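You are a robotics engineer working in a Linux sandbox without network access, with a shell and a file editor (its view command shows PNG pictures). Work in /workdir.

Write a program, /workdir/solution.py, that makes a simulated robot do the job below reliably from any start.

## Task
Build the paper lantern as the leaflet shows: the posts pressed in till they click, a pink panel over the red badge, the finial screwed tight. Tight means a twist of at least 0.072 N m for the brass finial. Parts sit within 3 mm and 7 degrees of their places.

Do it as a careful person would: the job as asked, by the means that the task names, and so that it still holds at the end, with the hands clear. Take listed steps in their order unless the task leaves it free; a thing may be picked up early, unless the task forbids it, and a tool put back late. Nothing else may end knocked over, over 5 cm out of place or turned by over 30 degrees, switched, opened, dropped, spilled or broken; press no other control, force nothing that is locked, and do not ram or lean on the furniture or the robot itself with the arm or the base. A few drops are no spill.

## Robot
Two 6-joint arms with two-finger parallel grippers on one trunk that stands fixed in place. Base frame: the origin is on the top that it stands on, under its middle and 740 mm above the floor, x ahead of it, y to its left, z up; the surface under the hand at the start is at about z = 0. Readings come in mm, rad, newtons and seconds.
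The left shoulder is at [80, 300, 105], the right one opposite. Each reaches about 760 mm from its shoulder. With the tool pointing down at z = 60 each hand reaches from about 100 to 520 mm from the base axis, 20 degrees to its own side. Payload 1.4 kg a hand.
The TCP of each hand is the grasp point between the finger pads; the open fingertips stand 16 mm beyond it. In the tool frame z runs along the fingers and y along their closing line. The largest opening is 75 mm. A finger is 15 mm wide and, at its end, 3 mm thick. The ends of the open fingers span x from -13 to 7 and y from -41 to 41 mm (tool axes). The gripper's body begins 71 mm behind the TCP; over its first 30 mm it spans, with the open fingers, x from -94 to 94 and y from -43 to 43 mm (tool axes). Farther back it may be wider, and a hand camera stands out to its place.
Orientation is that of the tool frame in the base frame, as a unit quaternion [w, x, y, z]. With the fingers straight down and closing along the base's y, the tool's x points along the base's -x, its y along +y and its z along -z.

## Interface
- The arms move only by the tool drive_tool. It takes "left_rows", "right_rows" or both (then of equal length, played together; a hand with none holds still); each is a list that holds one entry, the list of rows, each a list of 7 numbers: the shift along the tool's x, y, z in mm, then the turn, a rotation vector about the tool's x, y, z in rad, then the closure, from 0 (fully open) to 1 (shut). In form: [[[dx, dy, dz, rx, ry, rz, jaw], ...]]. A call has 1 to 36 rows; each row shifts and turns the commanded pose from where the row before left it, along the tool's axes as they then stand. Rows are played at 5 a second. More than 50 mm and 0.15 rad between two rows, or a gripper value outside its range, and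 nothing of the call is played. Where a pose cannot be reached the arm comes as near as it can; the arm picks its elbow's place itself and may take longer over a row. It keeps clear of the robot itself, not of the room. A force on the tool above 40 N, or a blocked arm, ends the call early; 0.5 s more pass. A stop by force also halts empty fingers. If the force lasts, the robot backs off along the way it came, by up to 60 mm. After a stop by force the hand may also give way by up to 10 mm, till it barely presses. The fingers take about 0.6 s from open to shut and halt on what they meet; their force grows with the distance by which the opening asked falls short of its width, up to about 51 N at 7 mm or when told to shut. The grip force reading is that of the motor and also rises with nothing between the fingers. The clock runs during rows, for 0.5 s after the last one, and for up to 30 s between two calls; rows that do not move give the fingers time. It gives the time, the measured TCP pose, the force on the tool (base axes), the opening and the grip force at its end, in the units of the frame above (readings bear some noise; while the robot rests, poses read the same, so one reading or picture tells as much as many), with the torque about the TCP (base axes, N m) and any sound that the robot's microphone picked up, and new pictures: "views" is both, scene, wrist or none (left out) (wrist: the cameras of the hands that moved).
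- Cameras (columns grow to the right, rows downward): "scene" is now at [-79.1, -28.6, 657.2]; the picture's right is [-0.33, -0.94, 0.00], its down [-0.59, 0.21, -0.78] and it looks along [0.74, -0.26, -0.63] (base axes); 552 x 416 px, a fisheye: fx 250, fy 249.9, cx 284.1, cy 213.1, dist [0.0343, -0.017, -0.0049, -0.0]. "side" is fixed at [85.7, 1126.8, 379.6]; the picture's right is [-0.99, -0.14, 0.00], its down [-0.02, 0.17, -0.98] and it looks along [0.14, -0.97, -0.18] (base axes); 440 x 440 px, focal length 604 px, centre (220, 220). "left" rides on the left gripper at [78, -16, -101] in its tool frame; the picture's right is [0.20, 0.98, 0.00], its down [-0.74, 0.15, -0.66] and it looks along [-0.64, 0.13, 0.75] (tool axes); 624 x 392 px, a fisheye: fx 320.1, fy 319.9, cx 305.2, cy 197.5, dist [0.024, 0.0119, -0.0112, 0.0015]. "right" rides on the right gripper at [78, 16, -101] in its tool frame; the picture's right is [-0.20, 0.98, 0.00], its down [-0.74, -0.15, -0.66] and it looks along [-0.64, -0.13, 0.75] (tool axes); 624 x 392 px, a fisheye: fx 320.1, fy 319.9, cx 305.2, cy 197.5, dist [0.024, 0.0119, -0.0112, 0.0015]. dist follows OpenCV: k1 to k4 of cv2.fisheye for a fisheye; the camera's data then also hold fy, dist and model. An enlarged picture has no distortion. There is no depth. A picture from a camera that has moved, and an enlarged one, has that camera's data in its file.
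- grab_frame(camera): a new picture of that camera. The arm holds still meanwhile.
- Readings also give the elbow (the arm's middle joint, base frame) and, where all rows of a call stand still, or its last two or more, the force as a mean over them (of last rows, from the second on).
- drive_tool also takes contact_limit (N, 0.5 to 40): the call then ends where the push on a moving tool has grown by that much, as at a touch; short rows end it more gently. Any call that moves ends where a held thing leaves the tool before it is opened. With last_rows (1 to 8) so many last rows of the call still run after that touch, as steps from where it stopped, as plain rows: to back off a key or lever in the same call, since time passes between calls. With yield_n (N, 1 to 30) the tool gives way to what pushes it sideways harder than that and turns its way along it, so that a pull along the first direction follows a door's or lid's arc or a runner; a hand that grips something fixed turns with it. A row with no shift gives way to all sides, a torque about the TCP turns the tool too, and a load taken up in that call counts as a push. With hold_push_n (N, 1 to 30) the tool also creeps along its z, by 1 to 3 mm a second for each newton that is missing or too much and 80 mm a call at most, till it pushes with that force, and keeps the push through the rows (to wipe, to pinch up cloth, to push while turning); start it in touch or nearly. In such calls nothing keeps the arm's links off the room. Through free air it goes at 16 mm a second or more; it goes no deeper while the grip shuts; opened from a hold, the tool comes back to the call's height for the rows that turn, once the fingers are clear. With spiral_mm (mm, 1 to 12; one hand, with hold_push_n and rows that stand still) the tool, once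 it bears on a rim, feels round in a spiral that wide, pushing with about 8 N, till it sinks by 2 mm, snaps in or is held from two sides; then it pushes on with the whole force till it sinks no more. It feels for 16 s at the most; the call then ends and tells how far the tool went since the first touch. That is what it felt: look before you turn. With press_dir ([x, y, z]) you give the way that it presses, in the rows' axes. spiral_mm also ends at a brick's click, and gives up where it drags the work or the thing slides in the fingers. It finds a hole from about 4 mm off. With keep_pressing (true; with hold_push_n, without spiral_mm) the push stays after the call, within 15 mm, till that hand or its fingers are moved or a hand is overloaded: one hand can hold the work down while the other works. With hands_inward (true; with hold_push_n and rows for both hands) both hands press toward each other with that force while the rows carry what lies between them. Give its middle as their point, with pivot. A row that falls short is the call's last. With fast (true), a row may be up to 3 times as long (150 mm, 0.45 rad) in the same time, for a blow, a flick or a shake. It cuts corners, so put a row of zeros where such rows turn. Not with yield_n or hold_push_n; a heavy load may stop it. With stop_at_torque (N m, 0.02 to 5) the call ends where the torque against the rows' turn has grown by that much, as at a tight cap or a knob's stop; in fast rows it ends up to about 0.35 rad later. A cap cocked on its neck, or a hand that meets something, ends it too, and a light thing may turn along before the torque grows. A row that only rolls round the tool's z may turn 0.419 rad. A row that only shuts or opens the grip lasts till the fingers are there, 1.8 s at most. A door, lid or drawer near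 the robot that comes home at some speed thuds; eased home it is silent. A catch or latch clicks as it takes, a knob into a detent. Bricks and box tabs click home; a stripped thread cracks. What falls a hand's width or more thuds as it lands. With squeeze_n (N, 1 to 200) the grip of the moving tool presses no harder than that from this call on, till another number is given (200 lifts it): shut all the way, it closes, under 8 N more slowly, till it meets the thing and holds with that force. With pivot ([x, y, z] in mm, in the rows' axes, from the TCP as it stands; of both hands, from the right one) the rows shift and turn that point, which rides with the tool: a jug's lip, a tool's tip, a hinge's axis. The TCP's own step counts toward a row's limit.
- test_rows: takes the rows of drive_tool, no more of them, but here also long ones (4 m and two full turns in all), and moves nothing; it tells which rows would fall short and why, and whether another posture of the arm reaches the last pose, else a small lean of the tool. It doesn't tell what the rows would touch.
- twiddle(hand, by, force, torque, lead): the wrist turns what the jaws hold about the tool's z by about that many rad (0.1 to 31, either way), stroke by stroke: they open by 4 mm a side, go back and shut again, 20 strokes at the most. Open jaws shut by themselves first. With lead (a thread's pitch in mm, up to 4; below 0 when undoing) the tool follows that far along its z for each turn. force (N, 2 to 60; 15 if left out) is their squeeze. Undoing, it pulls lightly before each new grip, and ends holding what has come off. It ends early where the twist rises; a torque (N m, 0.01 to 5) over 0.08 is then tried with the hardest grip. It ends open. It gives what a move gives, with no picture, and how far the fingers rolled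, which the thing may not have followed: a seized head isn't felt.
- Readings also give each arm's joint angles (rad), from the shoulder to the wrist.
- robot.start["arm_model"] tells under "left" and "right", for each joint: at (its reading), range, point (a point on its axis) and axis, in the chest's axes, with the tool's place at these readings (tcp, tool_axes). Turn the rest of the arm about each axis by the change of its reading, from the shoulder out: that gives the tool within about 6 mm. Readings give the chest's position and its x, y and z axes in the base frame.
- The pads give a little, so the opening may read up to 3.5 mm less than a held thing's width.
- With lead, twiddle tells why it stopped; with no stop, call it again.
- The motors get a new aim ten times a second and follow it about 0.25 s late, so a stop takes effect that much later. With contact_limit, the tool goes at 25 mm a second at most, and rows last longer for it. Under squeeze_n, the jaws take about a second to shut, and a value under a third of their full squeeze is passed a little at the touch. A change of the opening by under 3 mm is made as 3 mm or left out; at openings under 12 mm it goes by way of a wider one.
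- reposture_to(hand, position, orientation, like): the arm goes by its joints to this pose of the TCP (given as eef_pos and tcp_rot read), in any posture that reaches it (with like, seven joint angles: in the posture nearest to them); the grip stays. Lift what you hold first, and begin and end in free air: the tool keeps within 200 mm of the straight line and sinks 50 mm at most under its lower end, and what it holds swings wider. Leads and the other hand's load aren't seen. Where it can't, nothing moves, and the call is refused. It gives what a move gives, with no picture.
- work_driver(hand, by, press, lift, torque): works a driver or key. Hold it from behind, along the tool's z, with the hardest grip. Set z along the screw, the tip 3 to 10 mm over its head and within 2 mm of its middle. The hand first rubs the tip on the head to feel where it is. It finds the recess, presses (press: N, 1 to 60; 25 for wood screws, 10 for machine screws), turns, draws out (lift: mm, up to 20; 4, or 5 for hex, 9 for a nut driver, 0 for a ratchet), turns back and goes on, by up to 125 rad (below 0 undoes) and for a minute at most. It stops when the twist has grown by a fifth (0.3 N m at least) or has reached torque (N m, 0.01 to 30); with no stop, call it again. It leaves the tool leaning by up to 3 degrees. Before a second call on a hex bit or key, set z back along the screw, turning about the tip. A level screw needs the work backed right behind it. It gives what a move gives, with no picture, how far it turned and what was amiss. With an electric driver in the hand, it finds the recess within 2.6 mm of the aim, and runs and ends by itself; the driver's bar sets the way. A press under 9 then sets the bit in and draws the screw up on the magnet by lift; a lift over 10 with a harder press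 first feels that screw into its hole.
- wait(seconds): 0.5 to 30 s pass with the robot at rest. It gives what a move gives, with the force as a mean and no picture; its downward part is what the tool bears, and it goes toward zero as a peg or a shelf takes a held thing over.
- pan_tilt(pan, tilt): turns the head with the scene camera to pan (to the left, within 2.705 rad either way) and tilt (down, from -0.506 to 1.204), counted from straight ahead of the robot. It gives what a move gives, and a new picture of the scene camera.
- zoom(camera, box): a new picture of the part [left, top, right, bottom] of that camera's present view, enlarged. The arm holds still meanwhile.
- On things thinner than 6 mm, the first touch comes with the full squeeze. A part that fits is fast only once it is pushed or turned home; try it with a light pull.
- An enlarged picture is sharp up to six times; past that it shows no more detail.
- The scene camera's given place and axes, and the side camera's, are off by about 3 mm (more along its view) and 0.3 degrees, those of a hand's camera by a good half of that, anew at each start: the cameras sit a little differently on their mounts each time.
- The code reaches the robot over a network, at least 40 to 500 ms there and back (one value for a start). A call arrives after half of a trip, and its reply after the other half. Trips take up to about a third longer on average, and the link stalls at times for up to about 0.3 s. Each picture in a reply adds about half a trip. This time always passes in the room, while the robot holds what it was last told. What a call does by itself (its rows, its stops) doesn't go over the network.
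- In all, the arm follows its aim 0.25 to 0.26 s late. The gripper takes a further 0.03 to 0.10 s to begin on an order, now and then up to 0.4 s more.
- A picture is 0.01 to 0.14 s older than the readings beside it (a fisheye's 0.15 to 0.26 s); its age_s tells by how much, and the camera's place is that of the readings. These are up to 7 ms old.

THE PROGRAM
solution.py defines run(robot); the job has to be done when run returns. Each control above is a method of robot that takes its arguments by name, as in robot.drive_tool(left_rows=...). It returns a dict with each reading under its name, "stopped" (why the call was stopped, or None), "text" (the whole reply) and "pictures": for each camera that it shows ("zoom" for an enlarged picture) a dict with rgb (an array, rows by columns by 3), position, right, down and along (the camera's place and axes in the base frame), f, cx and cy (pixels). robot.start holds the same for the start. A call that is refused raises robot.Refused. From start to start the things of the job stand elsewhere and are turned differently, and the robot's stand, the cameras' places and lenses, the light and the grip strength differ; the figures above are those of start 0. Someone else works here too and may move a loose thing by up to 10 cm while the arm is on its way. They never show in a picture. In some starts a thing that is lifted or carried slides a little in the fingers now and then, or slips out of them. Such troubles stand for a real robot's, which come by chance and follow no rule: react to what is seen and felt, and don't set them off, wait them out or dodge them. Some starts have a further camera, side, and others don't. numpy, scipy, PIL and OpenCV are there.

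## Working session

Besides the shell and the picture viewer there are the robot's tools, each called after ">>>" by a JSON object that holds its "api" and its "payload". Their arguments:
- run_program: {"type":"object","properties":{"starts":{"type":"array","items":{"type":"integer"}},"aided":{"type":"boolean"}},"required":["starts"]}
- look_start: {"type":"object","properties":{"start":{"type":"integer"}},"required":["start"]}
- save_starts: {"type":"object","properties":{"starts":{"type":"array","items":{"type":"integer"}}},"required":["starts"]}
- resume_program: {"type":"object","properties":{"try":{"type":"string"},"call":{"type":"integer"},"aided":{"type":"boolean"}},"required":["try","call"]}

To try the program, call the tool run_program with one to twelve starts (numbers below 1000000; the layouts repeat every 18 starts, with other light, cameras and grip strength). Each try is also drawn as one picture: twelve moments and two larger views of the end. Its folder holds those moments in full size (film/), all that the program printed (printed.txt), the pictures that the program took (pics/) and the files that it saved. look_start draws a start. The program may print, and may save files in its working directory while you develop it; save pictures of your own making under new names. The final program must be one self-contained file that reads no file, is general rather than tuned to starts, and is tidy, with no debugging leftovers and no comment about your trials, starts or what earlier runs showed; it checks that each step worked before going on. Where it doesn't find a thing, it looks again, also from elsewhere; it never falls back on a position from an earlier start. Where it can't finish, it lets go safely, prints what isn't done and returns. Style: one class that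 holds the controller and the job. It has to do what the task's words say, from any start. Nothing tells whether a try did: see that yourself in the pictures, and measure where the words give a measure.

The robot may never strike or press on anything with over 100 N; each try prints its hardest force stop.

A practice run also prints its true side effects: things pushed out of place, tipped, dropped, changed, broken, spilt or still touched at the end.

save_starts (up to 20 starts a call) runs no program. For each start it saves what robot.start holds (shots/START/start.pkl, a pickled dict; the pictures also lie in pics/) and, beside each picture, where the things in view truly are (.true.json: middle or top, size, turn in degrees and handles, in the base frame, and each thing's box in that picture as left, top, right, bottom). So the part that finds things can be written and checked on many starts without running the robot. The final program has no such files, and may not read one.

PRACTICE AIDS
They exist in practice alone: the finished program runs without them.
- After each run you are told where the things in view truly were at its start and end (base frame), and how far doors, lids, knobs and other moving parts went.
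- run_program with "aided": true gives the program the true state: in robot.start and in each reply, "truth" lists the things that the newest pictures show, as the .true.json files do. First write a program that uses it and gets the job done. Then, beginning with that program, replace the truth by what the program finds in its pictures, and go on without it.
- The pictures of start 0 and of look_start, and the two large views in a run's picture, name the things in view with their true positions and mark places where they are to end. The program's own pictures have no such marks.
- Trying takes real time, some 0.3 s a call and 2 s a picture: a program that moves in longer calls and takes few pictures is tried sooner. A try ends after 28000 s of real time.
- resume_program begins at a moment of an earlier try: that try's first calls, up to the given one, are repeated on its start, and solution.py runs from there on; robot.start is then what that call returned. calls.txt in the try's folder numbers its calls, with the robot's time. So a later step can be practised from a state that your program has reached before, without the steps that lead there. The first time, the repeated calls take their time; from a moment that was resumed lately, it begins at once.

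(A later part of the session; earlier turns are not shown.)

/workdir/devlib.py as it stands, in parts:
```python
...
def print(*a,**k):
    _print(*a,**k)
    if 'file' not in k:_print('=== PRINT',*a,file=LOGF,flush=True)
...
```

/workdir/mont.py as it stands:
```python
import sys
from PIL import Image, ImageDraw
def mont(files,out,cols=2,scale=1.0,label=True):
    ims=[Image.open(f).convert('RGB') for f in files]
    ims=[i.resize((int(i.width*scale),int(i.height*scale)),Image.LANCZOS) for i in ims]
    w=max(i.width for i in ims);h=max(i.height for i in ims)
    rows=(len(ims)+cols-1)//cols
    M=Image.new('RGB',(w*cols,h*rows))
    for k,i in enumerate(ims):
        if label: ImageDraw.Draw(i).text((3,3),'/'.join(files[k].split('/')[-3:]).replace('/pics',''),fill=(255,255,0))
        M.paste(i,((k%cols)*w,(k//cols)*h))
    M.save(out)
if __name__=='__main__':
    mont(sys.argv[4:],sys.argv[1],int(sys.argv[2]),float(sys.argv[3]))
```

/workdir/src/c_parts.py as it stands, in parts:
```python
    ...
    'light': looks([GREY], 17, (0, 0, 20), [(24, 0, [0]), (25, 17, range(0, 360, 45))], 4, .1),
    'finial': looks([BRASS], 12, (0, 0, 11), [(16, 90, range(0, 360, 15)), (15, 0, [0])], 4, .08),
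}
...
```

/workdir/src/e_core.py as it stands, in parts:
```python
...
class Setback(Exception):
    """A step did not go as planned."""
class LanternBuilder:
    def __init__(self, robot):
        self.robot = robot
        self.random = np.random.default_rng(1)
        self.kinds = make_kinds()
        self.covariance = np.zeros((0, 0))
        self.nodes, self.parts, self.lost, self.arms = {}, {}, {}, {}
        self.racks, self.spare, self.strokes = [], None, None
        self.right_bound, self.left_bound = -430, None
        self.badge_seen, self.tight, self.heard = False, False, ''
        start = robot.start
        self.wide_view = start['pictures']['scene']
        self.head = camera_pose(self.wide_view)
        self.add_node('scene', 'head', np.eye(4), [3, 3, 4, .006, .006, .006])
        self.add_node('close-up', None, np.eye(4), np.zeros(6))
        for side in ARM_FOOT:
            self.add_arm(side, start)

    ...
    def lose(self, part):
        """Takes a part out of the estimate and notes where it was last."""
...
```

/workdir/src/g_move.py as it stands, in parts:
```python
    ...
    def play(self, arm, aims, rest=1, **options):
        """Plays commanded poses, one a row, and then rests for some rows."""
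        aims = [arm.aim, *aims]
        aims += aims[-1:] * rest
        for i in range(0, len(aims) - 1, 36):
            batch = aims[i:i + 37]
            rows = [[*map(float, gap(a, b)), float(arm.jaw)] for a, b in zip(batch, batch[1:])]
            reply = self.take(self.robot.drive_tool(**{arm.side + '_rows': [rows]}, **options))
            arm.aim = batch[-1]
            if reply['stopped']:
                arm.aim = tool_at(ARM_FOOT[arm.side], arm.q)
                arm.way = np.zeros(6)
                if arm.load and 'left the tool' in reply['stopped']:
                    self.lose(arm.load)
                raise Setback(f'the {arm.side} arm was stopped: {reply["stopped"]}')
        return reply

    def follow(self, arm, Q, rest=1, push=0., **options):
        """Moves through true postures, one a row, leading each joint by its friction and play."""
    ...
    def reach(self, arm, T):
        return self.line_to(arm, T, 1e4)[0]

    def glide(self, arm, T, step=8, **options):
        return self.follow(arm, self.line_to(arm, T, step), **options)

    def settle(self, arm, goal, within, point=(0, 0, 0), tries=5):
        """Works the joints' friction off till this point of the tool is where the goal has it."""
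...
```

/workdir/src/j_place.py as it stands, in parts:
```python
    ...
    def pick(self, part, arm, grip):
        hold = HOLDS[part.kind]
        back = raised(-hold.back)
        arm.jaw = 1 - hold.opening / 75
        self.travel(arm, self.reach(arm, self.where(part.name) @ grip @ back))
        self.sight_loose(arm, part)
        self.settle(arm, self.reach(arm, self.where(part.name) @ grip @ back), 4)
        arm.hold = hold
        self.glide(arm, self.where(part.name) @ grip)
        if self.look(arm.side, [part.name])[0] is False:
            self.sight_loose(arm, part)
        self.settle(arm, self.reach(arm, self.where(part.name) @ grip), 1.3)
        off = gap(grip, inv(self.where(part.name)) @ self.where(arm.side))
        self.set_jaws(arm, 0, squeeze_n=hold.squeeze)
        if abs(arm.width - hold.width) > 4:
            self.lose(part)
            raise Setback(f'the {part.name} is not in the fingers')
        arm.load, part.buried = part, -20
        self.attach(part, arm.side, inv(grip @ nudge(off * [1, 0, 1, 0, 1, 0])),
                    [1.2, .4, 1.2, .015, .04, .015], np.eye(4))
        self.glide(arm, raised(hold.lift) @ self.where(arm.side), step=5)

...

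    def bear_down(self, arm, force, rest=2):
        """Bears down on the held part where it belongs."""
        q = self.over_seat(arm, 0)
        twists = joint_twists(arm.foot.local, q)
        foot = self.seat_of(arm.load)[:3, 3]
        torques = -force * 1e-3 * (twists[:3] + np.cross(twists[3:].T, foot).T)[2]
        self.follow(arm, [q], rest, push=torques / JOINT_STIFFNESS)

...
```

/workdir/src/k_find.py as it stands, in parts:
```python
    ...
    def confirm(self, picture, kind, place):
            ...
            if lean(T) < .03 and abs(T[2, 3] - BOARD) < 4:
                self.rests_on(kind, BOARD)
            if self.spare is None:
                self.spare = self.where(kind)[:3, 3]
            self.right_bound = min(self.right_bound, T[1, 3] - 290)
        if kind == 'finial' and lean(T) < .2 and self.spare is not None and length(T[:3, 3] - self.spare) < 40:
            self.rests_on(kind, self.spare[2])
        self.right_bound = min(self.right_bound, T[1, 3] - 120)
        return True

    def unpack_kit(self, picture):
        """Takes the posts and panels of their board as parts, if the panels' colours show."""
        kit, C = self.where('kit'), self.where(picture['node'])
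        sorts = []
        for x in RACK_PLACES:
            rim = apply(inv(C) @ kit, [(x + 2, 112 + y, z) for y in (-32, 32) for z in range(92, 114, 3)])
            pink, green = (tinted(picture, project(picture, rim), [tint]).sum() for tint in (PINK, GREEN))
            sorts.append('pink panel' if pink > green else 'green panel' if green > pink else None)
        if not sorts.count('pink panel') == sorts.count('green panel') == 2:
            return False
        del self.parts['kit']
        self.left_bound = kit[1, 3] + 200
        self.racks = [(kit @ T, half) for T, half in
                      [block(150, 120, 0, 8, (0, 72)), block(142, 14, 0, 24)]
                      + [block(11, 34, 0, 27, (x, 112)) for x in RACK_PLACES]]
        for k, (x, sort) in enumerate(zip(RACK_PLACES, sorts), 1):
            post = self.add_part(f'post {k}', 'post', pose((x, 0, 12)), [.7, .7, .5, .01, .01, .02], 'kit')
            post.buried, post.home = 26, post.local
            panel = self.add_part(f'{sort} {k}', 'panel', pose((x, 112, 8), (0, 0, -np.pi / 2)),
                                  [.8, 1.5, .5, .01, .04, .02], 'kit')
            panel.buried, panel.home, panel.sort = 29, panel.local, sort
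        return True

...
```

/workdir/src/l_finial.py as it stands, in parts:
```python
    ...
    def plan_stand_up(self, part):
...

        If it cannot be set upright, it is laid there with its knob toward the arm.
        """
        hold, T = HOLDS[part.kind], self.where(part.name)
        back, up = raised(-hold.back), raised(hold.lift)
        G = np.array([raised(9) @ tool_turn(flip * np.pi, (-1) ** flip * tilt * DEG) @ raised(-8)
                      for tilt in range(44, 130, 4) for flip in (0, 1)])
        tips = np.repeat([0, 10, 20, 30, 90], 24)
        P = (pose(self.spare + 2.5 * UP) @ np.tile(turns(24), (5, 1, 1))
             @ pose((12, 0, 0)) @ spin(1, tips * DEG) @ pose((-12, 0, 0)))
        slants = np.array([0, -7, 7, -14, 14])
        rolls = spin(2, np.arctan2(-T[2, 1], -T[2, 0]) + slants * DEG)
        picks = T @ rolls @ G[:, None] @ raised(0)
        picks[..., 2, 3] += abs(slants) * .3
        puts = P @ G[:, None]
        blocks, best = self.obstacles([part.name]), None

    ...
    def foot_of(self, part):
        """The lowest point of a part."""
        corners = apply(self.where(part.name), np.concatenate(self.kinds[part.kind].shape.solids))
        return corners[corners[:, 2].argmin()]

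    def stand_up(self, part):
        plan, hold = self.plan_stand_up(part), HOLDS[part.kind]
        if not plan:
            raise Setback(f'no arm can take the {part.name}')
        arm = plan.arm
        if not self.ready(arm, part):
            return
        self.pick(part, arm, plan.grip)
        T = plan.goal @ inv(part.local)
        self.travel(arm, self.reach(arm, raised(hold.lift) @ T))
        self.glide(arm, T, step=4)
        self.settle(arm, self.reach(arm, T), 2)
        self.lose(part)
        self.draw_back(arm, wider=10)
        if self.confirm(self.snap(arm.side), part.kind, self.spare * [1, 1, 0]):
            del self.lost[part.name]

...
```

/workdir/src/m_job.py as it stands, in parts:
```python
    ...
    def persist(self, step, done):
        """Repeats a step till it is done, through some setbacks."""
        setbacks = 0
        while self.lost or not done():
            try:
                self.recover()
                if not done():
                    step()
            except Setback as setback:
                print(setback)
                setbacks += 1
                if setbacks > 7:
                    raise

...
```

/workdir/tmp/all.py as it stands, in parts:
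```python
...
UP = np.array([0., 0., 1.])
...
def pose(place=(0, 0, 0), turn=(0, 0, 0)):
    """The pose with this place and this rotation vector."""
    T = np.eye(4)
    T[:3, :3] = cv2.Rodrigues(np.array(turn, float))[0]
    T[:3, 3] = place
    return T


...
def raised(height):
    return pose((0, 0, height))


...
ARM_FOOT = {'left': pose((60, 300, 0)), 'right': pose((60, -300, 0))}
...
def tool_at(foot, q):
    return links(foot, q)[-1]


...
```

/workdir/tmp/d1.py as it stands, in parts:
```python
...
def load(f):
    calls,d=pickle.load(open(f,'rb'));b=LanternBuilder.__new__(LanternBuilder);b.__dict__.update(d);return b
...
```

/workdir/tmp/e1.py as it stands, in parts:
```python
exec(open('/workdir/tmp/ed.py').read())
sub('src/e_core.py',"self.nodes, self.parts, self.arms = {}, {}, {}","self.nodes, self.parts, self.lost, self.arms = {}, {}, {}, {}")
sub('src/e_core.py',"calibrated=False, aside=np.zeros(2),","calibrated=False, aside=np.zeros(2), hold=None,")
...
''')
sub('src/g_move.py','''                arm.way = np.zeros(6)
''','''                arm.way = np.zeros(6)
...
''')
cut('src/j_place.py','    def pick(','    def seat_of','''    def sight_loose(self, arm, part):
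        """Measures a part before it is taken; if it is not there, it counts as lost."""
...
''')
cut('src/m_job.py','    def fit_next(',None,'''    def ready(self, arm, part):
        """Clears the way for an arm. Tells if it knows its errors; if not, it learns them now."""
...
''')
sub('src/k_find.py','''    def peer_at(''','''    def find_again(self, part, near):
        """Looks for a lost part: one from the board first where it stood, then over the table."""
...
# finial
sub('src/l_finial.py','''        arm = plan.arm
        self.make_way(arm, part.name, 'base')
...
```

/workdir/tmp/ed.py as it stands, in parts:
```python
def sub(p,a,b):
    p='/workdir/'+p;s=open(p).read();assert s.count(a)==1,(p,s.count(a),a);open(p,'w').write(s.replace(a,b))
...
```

View /workdir/runs/022_start3/film.png

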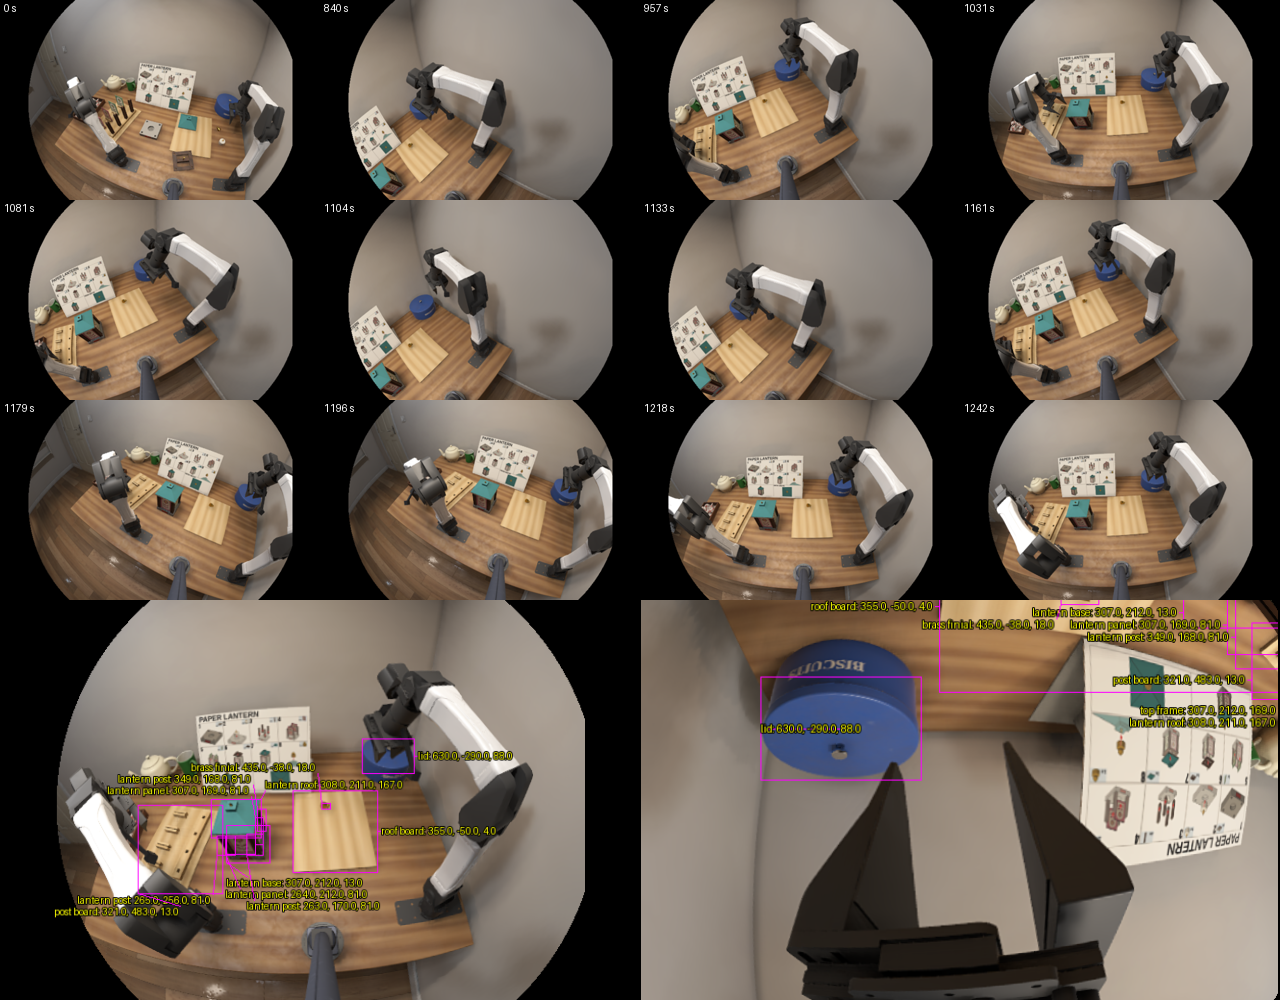

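```bash
cd /workdir; awk '/=== pick light/{exit} {print}' runs/022_start3/log.txt | grep -vE " see .* (post|frame|roof|light)" | cut -c1-150 | head -90; python - <<'EOF'
import pickle
for s in range(18):
    d=pickle.load(open(f'/workdir/shots/{s}/start.pkl','rb'))
    import json,glob
    t=json.load(open(glob.glob(f'/workdir/shots/{s}/pics/*scene.true.json')[0]))
    t=t if isinstance(t,list) else t.get('things',t)
    r=[x for x in t if x['name'] in('lantern roof','roof board')]
    print(s,d['left_eef_pos'],d['right_eef_pos'],[(x['name'],x['centre']) for x in r])
EOF
```

```text
   #1 t2 l move 4 at 178.8 610.6 224.4 qerr 0.0 4.0 -8.8 6.1 2.1 2.4 way [ 0 -1  0  0  0  0] trim 0.0 0.0 0.0 0.0 0.0 0.0 off 0.5 0.3 0.9 F 3.7 3.6 4.
   #2 t3 r move 4 at 379.7 -295.2 212.7 qerr 0.0 2.4 8.8 -9.0 0.0 0.0 way [ 0 -1  0  0  0  0] trim 0.0 0.0 0.0 0.0 0.0 0.0 off 1.1 0.0 -2.8 F 5.6 -0.1
   #3 t5 r move 6 at 402.6 -194.8 248.1 qerr -1.7 0.6 -4.1 8.6 0.4 -2.9 way [ 1 -1 -1 -1  1 -1] trim 0.0 0.0 0.0 0.0 0.0 0.0 off -1.1 -1.2 0.4 F 0.8 -
#9 t9    loose base scene f654 303.0 208.0 0.0 merit 1.14 score 0.90 share 1.00 at 303.2 209.9 0.0 lean 0
#10 t9    loose base scene f1605 303.2 209.9 0.0 merit 1.04 score 0.85 share 1.00 at 303.2 210.0 0.2 lean 0
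   #10 t9 see scene base True sc 0.87 sh 1660 su 1 d -1.2 -0.5 1.8 | -0.1 0.1 -0.1 cpu 0.07
#10 t9    loose kit scene f729 408.0 514.0 0.0 merit 0.86 score 0.72 share 0.59 at 300.9 411.0 0.0 lean 0
#11 t9    loose kit scene f716 408.0 514.0 0.0 merit 0.88 score 0.73 share 0.59 at 300.9 411.0 0.0 lean 0
#11 t9    loose kit scene f654 411.0 517.0 0.0 merit 0.73 score 0.58 share 0.97 at 369.5 396.7 0.0 lean 0
#12 t9    loose kit scene f753 411.0 517.0 0.0 merit 0.87 score 0.73 share 0.59 at 300.9 410.9 0.0 lean 0
#12 t9    loose frame scene f509 165.0 -29.0 0.0 merit 0.89 score 0.65 share 1.00 at 158.4 -14.6 7.5 lean 3
#13 t9    loose frame scene f1147 157.0 -14.8 0.0 merit 1.00 score 0.77 share 1.00 at 155.9 -19.4 8.2 lean 3
#13 t9    loose roof scene f509 420.0 -2.0 0.0 merit 1.02 score 0.80 share 1.00 at 434.1 -0.9 7.8 lean 3
#14 t9    loose roof scene f1420 432.6 -0.6 0.0 merit 1.18 score 0.94 share 1.00 at 426.7 -6.3 7.9 lean 0
#14 t9    rests roof (8,) -0.1 0.3 -0.3 | 0.1 0.0 0.0
#14 t9    loose light scene f799 315.0 -230.0 0.0 merit 0.97 score 0.84 share 1.00 at 317.7 -232.0 3.9 lean 1
#16 t23    loose light scene f1710 317.5 -232.0 0.0 merit 0.86 score 0.79 share 1.00 at 316.3 -233.1 4.0 lean 0
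#16 t23    loose finial scene f509 414.0 -212.0 0.0 merit 0.87 score 0.63 share 1.00 at 407.5 -220.4 15.9 lean 90
#17 t23    loose finial scene f1707 418.3 -209.9 0.0 merit 0.88 score 0.65 share 1.00 at 405.7 -221.0 15.7 lean 91
   #17 t23 see scene finial True sc 0.70 sh 267 su 0 d 0.3 0.0 0.2 | 1.3 0.3 0.1 cpu 0.16
#22 t28    loose kit scene f772 423.0 502.0 0.0 merit 0.90 score 0.75 share 0.53 at 301.4 409.2 -0.0 lean 0
#23 t28    loose kit scene f780 423.0 502.0 0.0 merit 0.89 score 0.74 share 0.53 at 301.4 409.1 -0.0 lean 0
#23 t28    loose kit scene f507 405.0 493.0 0.0 merit 0.71 score 0.57 share 0.96 at 371.0 401.0 0.0 lean 0
#24 t28    loose kit scene f803 405.0 493.0 0.0 merit 0.90 score 0.76 share 0.53 at 301.3 409.1 -0.0 lean 0
   #25 t42 l move 17 at 85.7 659.0 246.6 qerr 0.1 -2.0 3.7 -2.9 3.4 1.6 way [ 1  1 -1 -1  1 -1] trim 0.0 0.0 0.0 0.0 0.0 0.0 off 0.4 -0.1 -0.2 F 0.3 -
   #26 t44 r move 6 at 297.1 -185.6 230.3 qerr -1.3 2.4 -1.2 -5.0 0.4 5.9 way [ 1 -1  1 -1  1  1] trim 0.0 0.0 0.0 0.0 0.0 0.0 off 1.5 0.6 0.1 F 2.1 -
#30 t48    loose kit scene f773 399.0 511.0 0.0 merit 0.88 score 0.73 share 0.67 at 301.5 409.0 -0.0 lean 0
#31 t48    loose kit scene f778 399.0 511.0 0.0 merit 0.88 score 0.73 share 0.67 at 301.5 409.1 -0.0 lean 0
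   #31 t48 see scene kit True sc 0.73 sh 1960 su 0 d 0.1 0.0 -0.1 | -0.0 -0.0 -0.0 cpu 0.23
   #32 t56 l move 10 at 208.8 458.9 223.4 qerr -2.2 1.6 -5.3 7.0 2.6 -2.2 way [-1 -1  1 -1  1 -1] trim 0.0 0.0 0.0 0.0 0.0 0.0 off 0.4 -1.3 0.9 F 0.7 
#33 t56    loose kit left camera f320 441.0 553.0 0.0 merit 0.43 score 0.28 share 0.98 at 376.6 496.1 0.0 lean 0
   #34 t61 l move 10 at 85.9 658.1 247.0 qerr -3.4 -4.6 5.0 -1.2 -2.7 1.9 way [ 1  1 -1  1 -1  1] trim 0.0 0.0 0.0 0.0 0.0 0.0 off 0.6 -1.0 0.2 F 0.5 
#38 t66    loose kit scene f767 399.0 511.0 0.0 merit 0.88 score 0.73 share 0.67 at 301.7 409.3 -0.0 lean 0
#39 t66    loose kit scene f777 399.0 511.0 0.0 merit 0.88 score 0.73 share 0.67 at 301.6 409.1 -0.0 lean 0
   #39 t66 see scene kit True sc 0.73 sh 1957 su 0 d 0.1 0.0 -0.1 | -0.0 -0.0 -0.0 cpu 0.21
   #40 t73 r move 6 at 402.9 -196.2 247.9 qerr -1.6 1.6 -4.9 10.1 8.9 -4.1 way [-1  1 -1  1  1 -1] trim 0.0 0.0 0.0 0.0 0.0 0.0 off -0.8 -2.6 0.2 F -4
#41 t73    loose kit scene f767 399.0 514.0 0.0 merit 0.88 score 0.73 share 0.67 at 301.8 409.4 -0.0 lean 0
#42 t73    loose kit scene f777 399.0 514.0 0.0 merit 0.86 score 0.72 share 0.67 at 301.7 409.2 -0.0 lean 0
   #42 t73 see scene kit True sc 0.73 sh 1957 su 0 d 0.1 0.0 -0.0 | -0.0 -0.0 -0.0 cpu 0.22
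   #43 t81 l move 10 at 175.0 430.2 235.8 qerr -2.8 -5.1 0.9 0.7 -3.4 -3.8 way [-1 -1  1  1  1 -1] trim 0.0 0.0 0.0 0.0 0.0 0.0 off -0.3 -0.9 0.4 F -0
#44 t81    loose kit left camera f320 426.0 550.0 0.0 merit 0.47 score 0.33 share 0.95 at 367.0 482.3 -0.0 lean 0
   #45 t86 l move 11 at 84.8 659.8 247.2 qerr 1.1 0.9 -1.9 -1.2 0.0 2.9 way [ 1  1 -1 -1 -1  1] trim 0.0 0.0 0.0 0.0 0.0 0.0 off -0.5 0.7 0.4 F 0.5 -1
#46 t86    loose kit scene f767 399.0 514.0 0.0 merit 0.87 score 0.73 share 0.67 at 301.9 409.6 -0.0 lean 0
#47 t86    loose kit scene f777 399.0 514.0 0.0 merit 0.88 score 0.74 share 0.67 at 301.8 409.3 -0.0 lean 0
   #47 t86 see scene kit True sc 0.73 sh 1957 su 0 d 0.0 0.0 -0.0 | -0.0 -0.0 -0.0 cpu 0.21
#48 t86    loose kit scene f767 399.0 514.0 0.0 merit 0.88 score 0.73 share 0.67 at 301.9 409.6 -0.0 lean 0
#49 t86    loose kit scene f777 399.0 514.0 0.0 merit 0.88 score 0.73 share 0.67 at 301.8 409.4 0.0 lean 0
   #49 t86 see scene kit True sc 0.73 sh 1957 su 0 d 0.0 0.0 -0.0 | -0.0 -0.0 -0.0 cpu 0.22
=== PRINT cannot find the kit
#56 t102    loose kit scene f775 399.0 514.0 0.0 merit 0.89 score 0.74 share 0.68 at 301.8 410.1 0.0 lean 0
#57 t102    loose kit scene f782 399.0 514.0 0.0 merit 0.88 score 0.73 share 0.68 at 301.8 409.9 -0.0 lean 0
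   #57 t102 see scene kit True sc 0.74 sh 1966 su 0 d 0.0 -0.0 -0.0 | -0.0 0.0 0.0 cpu 0.20
#62 t110    loose kit scene f718 387.0 520.0 0.0 merit 0.86 score 0.72 share 0.74 at 301.8 412.1 0.1 lean 0
#63 t110    loose kit scene f698 387.0 520.0 0.0 merit 0.85 score 0.72 share 0.74 at 301.7 412.2 0.1 lean 0
   #63 t110 see scene kit True sc 0.72 sh 2064 su 0 d -0.0 -0.0 0.1 | 0.0 0.0 -0.0 cpu 0.19
   #64 t119 r move 13 at 263.2 62.6 125.9 qerr -1.8 -6.7 9.8 -3.2 4.1 2.6 way [ 1  1  1 -1 -1  1] trim 0.0 0.0 0.0 0.0 0.0 0.0 off 0.0 -1.7 -0.2 F -1.
   #65 t119 see right camera base True sc 0.69 sh 562 su 2 d 2.2 1.4 2.0 | -1.2 0.7 0.7 cpu 0.77
   #66 t126 r move 27 at 262.2 113.5 154.0 qerr -1.1 7.9 2.9 -1.6 -1.3 2.1 way [ 1 -1  1 -1  1 -1] trim 0.0 0.0 0.0 0.0 0.0 0.0 off 0.4 -0.1 -4.4 F 2.
   #67 t126 see right camera base True sc 0.84 sh 698 su 0 d 0.3 1.2 0.6 | 0.0 0.3 -0.1 cpu 0.22
   #68 t130 r move 12 at 282.5 101.7 165.5 qerr -0.5 -2.6 1.6 -2.4 -0.7 1.9 way [-1  1 -1  1 -1  1] trim 0.0 0.0 0.0 0.0 0.0 0.0 off 0.1 0.1 0.8 F -1.
   #69 t130 see right camera base True sc 0.77 sh 754 su 1 d -0.8 -0.4 0.6 | -0.1 0.1 0.0 cpu 0.25
   #70 t136 r move 21 at 217.9 124.9 143.4 qerr -2.0 12.1 -6.2 6.7 0.1 2.0 way [ 1 -1  1 -1  1  1] trim 0.0 0.0 0.0 0.0 0.0 0.0 off 1.1 0.0 -3.7 F 2.7
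   #71 t136 see right camera base True sc 0.77 sh 799 su 0 d 0.2 -0.4 -0.3 | -0.0 0.0 0.0 cpu 0.29
0 [399.0, 294.5, 115.1] [189.5, -629.7, 117.5] [('lantern roof', [407.0, -483.0, 34.0])]
1 [391.5, 294.2, 116.5] [398.1, -294.8, 120.2] [('lantern roof', [405.0, -341.0, 34.0]), ('roof board', [355.0, -400.0, 4.0])]
2 [391.1, 294.8, 120.2] [398.7, -295.1, 121.3] [('lantern roof', [430.0, -355.0, 34.0]), ('roof board', [355.0, -400.0, 4.0])]
3 [188.1, 628.7, 127.1] [397.2, -295.0, 122.3] [('lantern roof', [430.0, -5.0, 34.0])]
4 [395.1, 295.3, 115.9] [400.9, -294.0, 120.4] [('lantern roof', [430.0, -405.0, 34.0]), ('roof board', [355.0, -450.0, 4.0])]
5 [191.6, 628.1, 123.1] [396.6, -295.3, 122.7] [('lantern roof', [346.0, 1.0, 34.0])]
6 [399.0, 294.4, 107.5] [398.8, -295.0, 120.7] [('lantern roof', [492.0, -490.0, 34.0]), ('roof board', [355.0, -450.0, 4.0])]
7 [399.1, 295.1, 109.4] [397.9, -295.1, 120.8] [('lantern roof', [430.0, -355.0, 34.0]), ('roof board', [355.0, -400.0, 4.0])]
8 [188.4, 627.9, 126.7] [394.5, -294.5, 125.5] [('lantern roof', [460.0, -99.0, 34.0])]
9 [186.1, 625.0, 112.0] [398.5, -294.7, 120.8] [('lantern roof', [430.0, -5.0, 34.0])]
10 [400.8, 294.7, 126.8] [395.5, -294.6, 126.6] [('lantern roof', [430.0, -305.0, 34.0]), ('roof board', [355.0, -350.0, 4.0])]
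11 [391.3, 295.2, 118.0] [398.2, -294.8, 120.9] [('lantern roof', [430.0, -355.0, 34.0]), ('roof board', [355.0, -400.0, 4.0])]
12 [397.0, 293.8, 115.9] [398.5, -294.6, 120.4] [('lantern roof', [430.0, -355.0, 34.0]), ('roof board', [355.0, -400.0, 4.0])]
13 [397.6, 295.2, 114.5] [399.7, -294.6, 120.0] [('lantern roof', [430.0, -405.0, 34.0]), ('roof board', [355.0, -450.0, 4.0])]
14 [396.5, 294.8, 115.7] [398.3, -294.3, 121.0] [('lantern roof', [399.0, -467.0, 34.0]), ('roof board', [355.0, -450.0, 4.0])]
15 [397.8, 294.4, 126.4] [398.2, -294.4, 123.7] [('lantern roof', [360.0, -375.0, 34.0]), ('roof board', [355.0, -400.0, 4.0])]
16 [399.6, 294.7, 105.6] [399.0, -295.3, 120.4] [('lantern roof', [430.0, -355.0, 34.0]), ('roof board', [355.0, -400.0, 4.0])]
17 [398.3, 294.4, 125.7] [397.6, -294.0, 125.9] [('lantern roof', [416.0, -371.0, 34.0]), ('roof board', [355.0, -350.0, 4.0])]
```

```bash
cd /workdir; python mont.py tmp/m.png 2 1.2 runs/022_start3/fit_031s.jpg runs/022_start3/fit_063s.jpg
```

```text
(no output)
```

View /workdir/tmp/m.png

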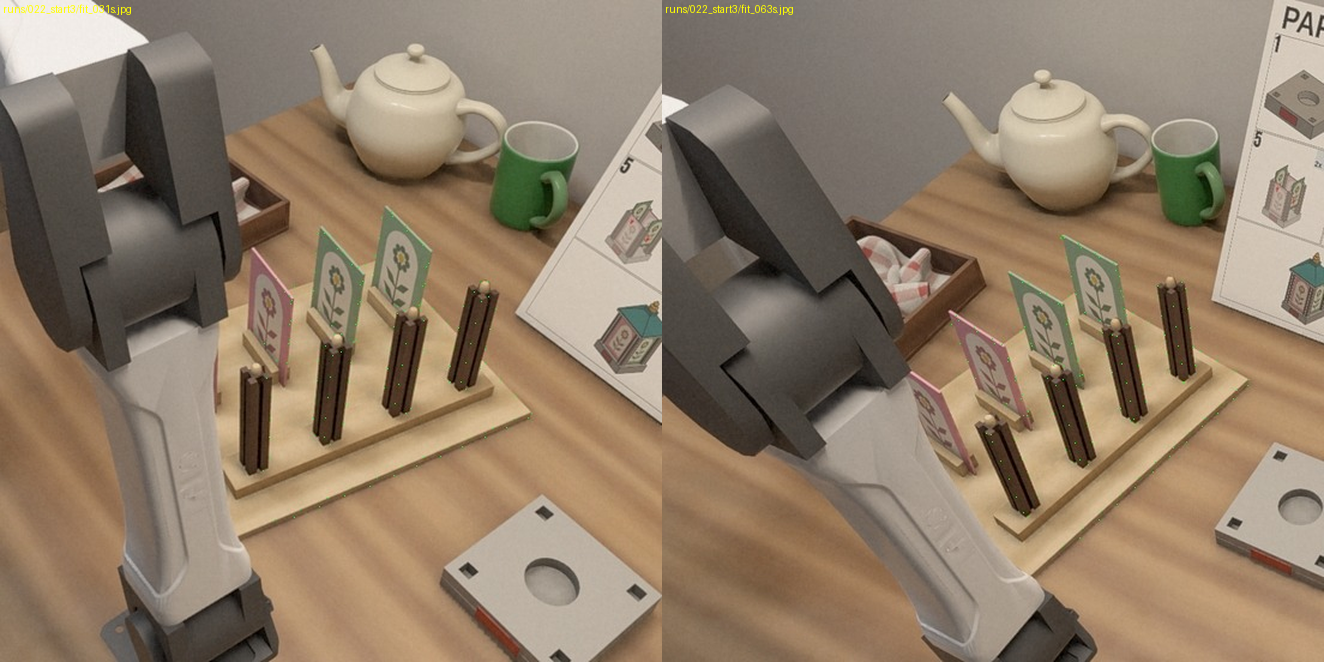

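```bash
cd /workdir; awk '/=== place pink panel 1/{p=1} /=== pick frame/{exit} p{print}' runs/022_start3/log.txt | grep -E "===|lined|lower|sighted|panel|truth" | cut -c1-150 
```

```text
#207 t355 === place pink panel 1
   #212 t365 see left camera pink panel 1 True sc 0.71 sh 506 su 0 d 1.3 0.0 -0.5 | 0.1 -0.3 0.2 cpu 0.17
   #212 t365 see scene pink panel 1 False sc 0.52 sh 812 su 2 d 0.0 0.0 0.0 | -0.0 0.0 -0.0 cpu 0.15
#212 t365    sighted None rel 2.5 1.1 120.5 | -11.1 4.5 0.2
   truth pink panel 1 [253.0, 221.0, 201.0] 88.0 12 est 251.4 220.2 200.5 88.3 12.0
#215 t371    lined [0. 0.] rel 0.0 0.5 116.3 | -9.3 4.1 -0.0
#216 t373    lower (101,) rel -0.8 -1.8 97.9 | -4.7 2.0 0.0
#217 t376    lower (np.float64(66.93744111119743),) rel -0.9 -0.8 66.3 | -0.1 0.0 -0.1
#218 t378    lower (np.float64(35.968720555598715),) rel 0.5 -1.3 35.4 | -0.3 -0.2 -0.2
#219 t380    lower (np.float64(5.0),) rel -0.0 -1.4 5.3 | -0.1 -0.1 0.3
   #222 t383 see left camera pink panel 1 None sc 0.82 sh 83 su 0 d 0.0 0.0 0.0 | 0.0 -0.0 0.0 cpu 0.13
#222 t383 placed pink panel 1 0.0 0.0 0.0 | 0.0 0.0 0.0
   truth pink panel 1 [264.0, 212.0, 81.0] 89.0 0 est 263.0 213.3 81.2 88.5 0.0
#222 t383 checkpoint pinkpanel1 call 222
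#222 t383 === pick pink panel 2 left tilt 20 z 96
   #225 t392 see left camera pink panel 2 True sc 0.83 sh 292 su 1 d -0.4 -0.4 0.1 | -1.9 -0.1 -0.1 cpu 0.09
   #227 t394 see left camera pink panel 2 True sc 0.68 sh 599 su 0 d 0.3 -0.0 0.1 | 0.1 0.0 0.0 cpu 0.09
#232 t402 === place pink panel 2
   #236 t412 see left camera pink panel 2 True sc 0.74 sh 468 su 0 d 0.5 0.1 -0.2 | 0.1 0.0 0.1 cpu 0.16
   #236 t412 see scene pink panel 2 False sc 0.49 sh 1002 su 5 d -0.0 -0.0 0.0 | 0.0 0.0 -0.0 cpu 0.18
#236 t412    sighted None rel 1.3 2.6 119.4 | -10.9 3.4 0.1
   truth pink panel 2 [338.0, 216.0, 200.0] 88.0 11 est 336.2 215.7 199.5 88.2 11.4
#238 t416    lined [0. 0.] rel 0.6 0.4 115.2 | -9.8 2.9 0.1
#239 t418    lower (101,) rel -0.7 -1.0 107.4 | -8.0 2.5 -0.1
#240 t420    lower (118,) rel -0.6 -1.5 115.7 | -10.3 3.2 -0.2
   #242 t420 see left camera pink panel 2 True sc 0.76 sh 470 su 0 d 0.6 0.0 0.1 | 0.0 -0.3 0.0 cpu 0.15
   #242 t420 see scene pink panel 2 False sc 0.50 sh 1013 su 3 d -0.0 0.0 -0.0 | 0.0 0.0 0.0 cpu 0.18
#242 t420    sighted None rel 0.3 -0.2 116.3 | -10.4 2.9 -0.2
   truth pink panel 2 [341.0, 214.0, 197.0] 88.0 11 est 339.4 214.3 196.5 88.0 10.8
#244 t424    lined [0. 0.] rel 0.4 0.2 116.4 | -9.8 2.8 -0.1
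#245 t426    lower (101,) rel -0.1 -1.4 102.4 | -7.3 2.2 -0.1
#246 t428    lower (np.float64(69.23958956646351),) rel -0.7 -2.0 70.2 | -0.9 0.4 -0.2
#247 t431    lower (np.float64(36.119794783231754),) rel -1.2 -0.8 35.9 | 0.4 0.1 -0.3
#248 t433    lower (np.float64(3.0),) rel -1.1 -0.9 2.8 | 0.4 0.0 -0.4
   #251 t436 see left camera pink panel 2 True sc 0.93 sh 92 su 0 d -0.0 -0.0 0.2 | -0.0 0.0 0.3 cpu 0.03
#251 t436 placed pink panel 2 -0.0 0.0 0.2 | -0.0 0.0 0.3
   truth pink panel 2 [350.0, 210.0, 81.0] 88.0 0 est 349.0 211.0 81.3 88.8 0.0
#251 t436 checkpoint pinkpanel2 call 251
#251 t436 === pick green panel 3 left tilt 24 z 95
   #254 t445 see left camera green panel 3 True sc 0.84 sh 292 su 1 d -0.1 -0.8 0.0 | -2.0 -0.0 -0.0 cpu 0.11
   #257 t448 see left camera green panel 3 True sc 0.75 sh 565 su 1 d -0.2 0.0 0.4 | 0.0 -0.1 -0.1 cpu 0.10
#259 t453 === place green panel 3
   #263 t460 see left camera green panel 3 True sc 0.74 sh 493 su 1 d 0.3 0.3 0.9 | 0.3 -0.2 0.2 cpu 0.20
   #263 t460 see scene green panel 3 True sc 0.58 sh 882 su 1 d -0.6 -0.2 0.2 | -0.1 0.3 0.2 cpu 0.15
#263 t460    sighted None rel 1.2 -0.1 121.4 | 0.2 -0.1 0.2
   truth green panel 3 [304.0, 169.0, 203.0] 179.0 0 est 303.9 169.4 202.5 178.7 0.2
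#265 t464    lined [0. 0.] rel -0.1 -0.7 115.5 | -0.1 -0.1 0.1
#266 t466    lower (101,) rel 0.3 1.0 111.6 | 1.1 1.4 0.1
#267 t468    lower (118,) rel -0.3 -0.7 116.7 | -0.0 0.0 0.4
   #269 t468 see left camera green panel 3 True sc 0.78 sh 489 su 1 d 0.7 0.1 0.8 | 0.0 -0.4 -0.0 cpu 0.18
   #269 t468 see scene green panel 3 True sc 0.58 sh 856 su 0 d 0.0 -0.0 0.1 | -0.0 0.1 0.1 cpu 0.15
#269 t468    sighted None rel 0.8 -0.4 118.4 | 0.0 -0.2 0.4
   truth green panel 3 [305.0, 169.0, 199.0] 179.0 1 est 304.4 169.4 199.5 178.8 0.2
#270 t470    lined [0. 0.] rel -0.2 -0.9 115.4 | -0.1 0.1 0.2
#271 t472    lower (101,) rel -0.0 0.3 100.1 | 0.0 0.2 -0.0
#272 t474    lower (np.float64(67.76024348320144),) rel 0.1 -0.6 67.1 | -0.2 -0.2 -0.1
#273 t476    lower (np.float64(35.38012174160072),) rel -0.2 0.7 35.2 | 0.2 0.0 0.3
#274 t479    lower (np.float64(3.0),) rel -0.4 -0.1 2.5 | -0.1 -0.0 0.1
   #277 t482 see left camera green panel 3 True sc 0.84 sh 150 su 1 d -0.1 -0.1 1.1 | 0.3 -0.0 -0.3 cpu 0.09
#277 t482 placed green panel 3 -0.1 -0.1 1.0 | 0.3 -0.0 -0.3
   truth green panel 3 [307.0, 169.0, 81.0] 178.0 0 est 305.0 169.5 82.2 178.2 0.3
#277 t482 checkpoint greenpanel3 call 277
#277 t482 === pick green panel 4 left tilt 20 z 96
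   #280 t488 see left camera green panel 4 True sc 0.82 sh 288 su 1 d -0.3 -0.1 0.0 | -1.8 -0.1 0.2 cpu 0.10
   #283 t491 see left camera green panel 4 True sc 0.73 sh 545 su 1 d 0.4 0.6 0.0 | 0.0 -0.0 -0.2 cpu 0.09
#286 t497 === place green panel 4
   #290 t502 see left camera green panel 4 True sc 0.73 sh 476 su 1 d -0.2 0.4 1.3 | 0.3 -0.3 0.1 cpu 0.18
   #290 t502 see scene green panel 4 True sc 0.56 sh 1001 su 1 d -1.2 -0.2 0.3 | -0.1 0.6 0.2 cpu 0.17
#290 t502    sighted None rel -1.5 -0.8 121.0 | 0.2 -0.0 0.4
   truth green panel 4 [309.0, 256.0, 202.0] 179.0 0 est 308.7 256.0 202.2 178.9 0.2
#295 t512    lined [0. 0.] rel 0.5 -0.8 116.1 | -0.2 -0.0 0.2
#296 t514    lower (101,) rel 0.1 -0.2 111.7 | 0.2 1.6 -0.2
#297 t515    lower (118,) rel 0.3 -1.2 117.0 | 0.0 -0.1 0.2
   #299 t515 see left camera green panel 4 True sc 0.74 sh 476 su 0 d 0.9 -0.0 0.3 | -0.0 -0.5 -0.0 cpu 0.18
   #299 t515 see scene green panel 4 True sc 0.56 sh 999 su 0 d -0.1 -0.1 0.1 | 0.0 0.1 0.1 cpu 0.19
#299 t515    sighted None rel 1.4 -1.4 118.1 | -0.0 -0.6 0.2
   truth green panel 4 [307.0, 256.0, 199.0] 179.0 0 est 306.4 256.4 199.3 178.7 0.5
#304 t526    lined [0. 0.] rel -0.5 -1.0 115.9 | -0.4 -0.0 -0.2
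#305 t527    lower (101,) rel 0.3 0.7 100.5 | 0.2 0.3 0.2
#306 t530    lower (np.float64(68.02068886430112),) rel -0.6 -0.9 69.0 | 0.1 0.4 0.2
#307 t532    lower (np.float64(35.51034443215056),) rel 0.3 0.0 35.9 | 0.1 -0.1 0.3
#308 t534    lower (np.float64(3.0),) rel -0.4 0.5 3.4 | 0.0 0.2 -0.1
   #311 t537 see left camera green panel 4 None sc 0.85 sh 86 su 0 d 0.0 0.0 0.0 | 0.0 -0.0 0.0 cpu 0.08
#311 t537 placed green panel 4 0.0 0.0 0.0 | 0.0 0.0 0.0
   truth green panel 4 [309.0, 254.0, 81.0] 178.0 0 est 307.2 255.1 81.2 178.5 0.0
#311 t537 checkpoint greenpanel4 call 311
```

```bash
cd /workdir; python - <<'EOF'
import pickle
for run in ['022_start3','013_start1']:
    L=pickle.load(open(f'runs/{run}/log.pkl','rb'))
    prev={'left':75,'right':75};seq=[]
    for n,name,k,r in L:
        for s in prev:
            if s+'_width' in r:
                w=r[s+'_width']
                if w<45 and abs(w-prev[s])>0.0 and name=='drive_tool' and k.get(s+'_rows') and k[s+'_rows'][0][-1][-1]==1: seq.append((n,s[0],w,r[s+'_grasp_force']))
                prev[s]=w
    print(run,seq)
print(L[200][3]['text'])
EOF
```

```text
022_start3 [(77, 'r', 36.7, 16.3), (110, 'l', 17.3, 57.2), (138, 'l', 17.3, 57.1), (160, 'l', 17.3, 57.5), (182, 'l', 17.3, 56.9), (206, 'l', 1.6, 35.0), (231, 'l', 1.6, 34.6), (258, 'l', 1.6, 35.0), (285, 'l', 1.6, 35.3), (320, 'l', 4.6, 57.4), (352, 'l', 27.0, 56.5), (377, 'r', 23.2, 21.6)]
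013_start1 [(61, 'r', 36.6, 16.1), (81, 'r', 17.2, 52.5), (105, 'r', 17.2, 53.3), (130, 'r', 17.2, 52.5), (154, 'r', 17.2, 53.3), (178, 'r', 1.8, 23.4), (198, 'r', 1.8, 22.6), (221, 'r', 1.8, 22.5), (245, 'r', 1.8, 22.7)]
clock: 332.4
left_eef_pos: [78.6, 658.2, 255.2]
left_tcp_rot: [0.184, -0.66, 0.706, 0.18]
left_contact_force: [-0.4, 0.2, 0.6]
left_wrist_torque: [-0.03, 0.03, 0.0]
left_width: 75.0
left_grasp_force: 0.1
left_joint angles: [-1.515, 0.133, 0.0, 1.187, 1.302, 1.578, -0.012]
left_elbow: [63.0, 355.0, 367.1]
right_eef_pos: [268.4, -107.3, 246.1]
right_tcp_rot: [-0.217, 0.692, -0.662, -0.192]
right_contact_force: [2.2, 1.7, 3.8]
right_wrist_torque: [-0.04, -0.08, 0.07]
right_width: 1.8
right_grasp_force: 22.7
right_joint angles: [0.595, -0.112, 0.0, 1.471, 1.407, 1.107, -0.932]
right_elbow: [52.0, -305.0, 367.0]
right joints allow a turn about the tool's z of: [3.142, -1.047]
chest position: [0.1, 0.0, 104.9]
chest axes: [[1.0, 0.0, 0.0], [0.0, 1.0, 0.0], [0.0, 0.0, 1.0]]
head pan, tilt: [-0.489, 0.956]
```

```bash
cd /workdir; cat > tmp/e2.py <<'EOF'
exec(open('/workdir/tmp/ed.py').read())
sub('src/e_core.py',"        self.right_bound, self.left_bound = -430, None\n","")
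sub('src/e_core.py',"        start = robot.start\n","        start = robot.start\n        self.right_bound, self.left_bound = start['right_eef_pos'][1] - 135, None\n")
sub('src/k_find.py','''        if not sorts.count('pink panel') == sorts.count('green panel') == 2:
            return False
''','''        left_over = [sort for sort in ('pink panel', 'green panel') if sorts.count(sort) < 2]
        if sorts.count(None) == len(left_over) == 1:
            sorts[sorts.index(None)] = left_over[0]
        if not sorts.count('pink panel') == sorts.count('green panel') == 2:
            return False
''')
sub('src/c_parts.py',"[(16, 90, range(0, 360, 15)), (15, 0, [0])], 4, .08),","\n                    [(16, 90, range(0, 360, 15)), (15, 114, range(0, 360, 15)), (15, 0, [0])], 4, .08),")
sub('src/l_finial.py',"pose(self.spare + 2.5 * UP)","pose(self.spare + UP)")
sub('src/l_finial.py','''        self.glide(arm, T, step=4)
        self.settle(arm, self.reach(arm, T), 2)
''','''        self.glide(arm, raised(4) @ T, step=4)
        self.settle(arm, self.reach(arm, raised(4) @ T), 2)
        for sink in (2, 4, 6):
            if self.foot_of(part)[2] > self.spare[2] + .5:
                self.glide(arm, raised(-sink) @ T, step=2)
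''')
sub('src/g_move.py','''            if reply['stopped']:
                arm.aim = tool_at(ARM_FOOT[arm.side], arm.q)
                arm.way = np.zeros(6)
                if arm.load and 'left the tool' in reply['stopped']:
                    self.lose(arm.load)
                raise Setback(f'the {arm.side} arm was stopped: {reply["stopped"]}')
''','''            if reply['stopped']:
                arm.aim, arm.way = tool_at(ARM_FOOT[arm.side], arm.q), np.zeros(6)
            if arm.load and (arm.width < arm.hold.width / 2 or 'left the tool' in reply['text']):
                name = arm.load.name
                self.lose(arm.load)
                raise Setback(f'the {name} has slipped from the fingers')
            if reply['stopped']:
                raise Setback(f'the {arm.side} arm was {reply["stopped"]}')
''')
sub('src/j_place.py',"if abs(arm.width - hold.width) > 4:","if abs(arm.width - hold.width) > min(4, hold.width / 2):")
sub('src/j_place.py','''                return

    def bear_down''','''                return True
        return False

    def bear_down''')
sub('src/m_job.py','''                setbacks += 1
''','''                setbacks += 4 if 'cannot find' in str(setback) else 1
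''')
EOF
python tmp/e2.py; ./build.sh full.py; sed -i 's/^    .finial.: looks(\[BRASS\], 12, (0, 0, 11), $/    '"'finial'"': looks([BRASS], 12, (0, 0, 11),/' src/c_parts.py; grep -n -A2 "'finial': looks" src/c_parts.py; ./build.sh full.py
```

```text
155:    'finial': looks([BRASS], 12, (0, 0, 11),
156-                    [(16, 90, range(0, 360, 15)), (15, 114, range(0, 360, 15)), (15, 0, [0])], 4, .08),
157-}
```

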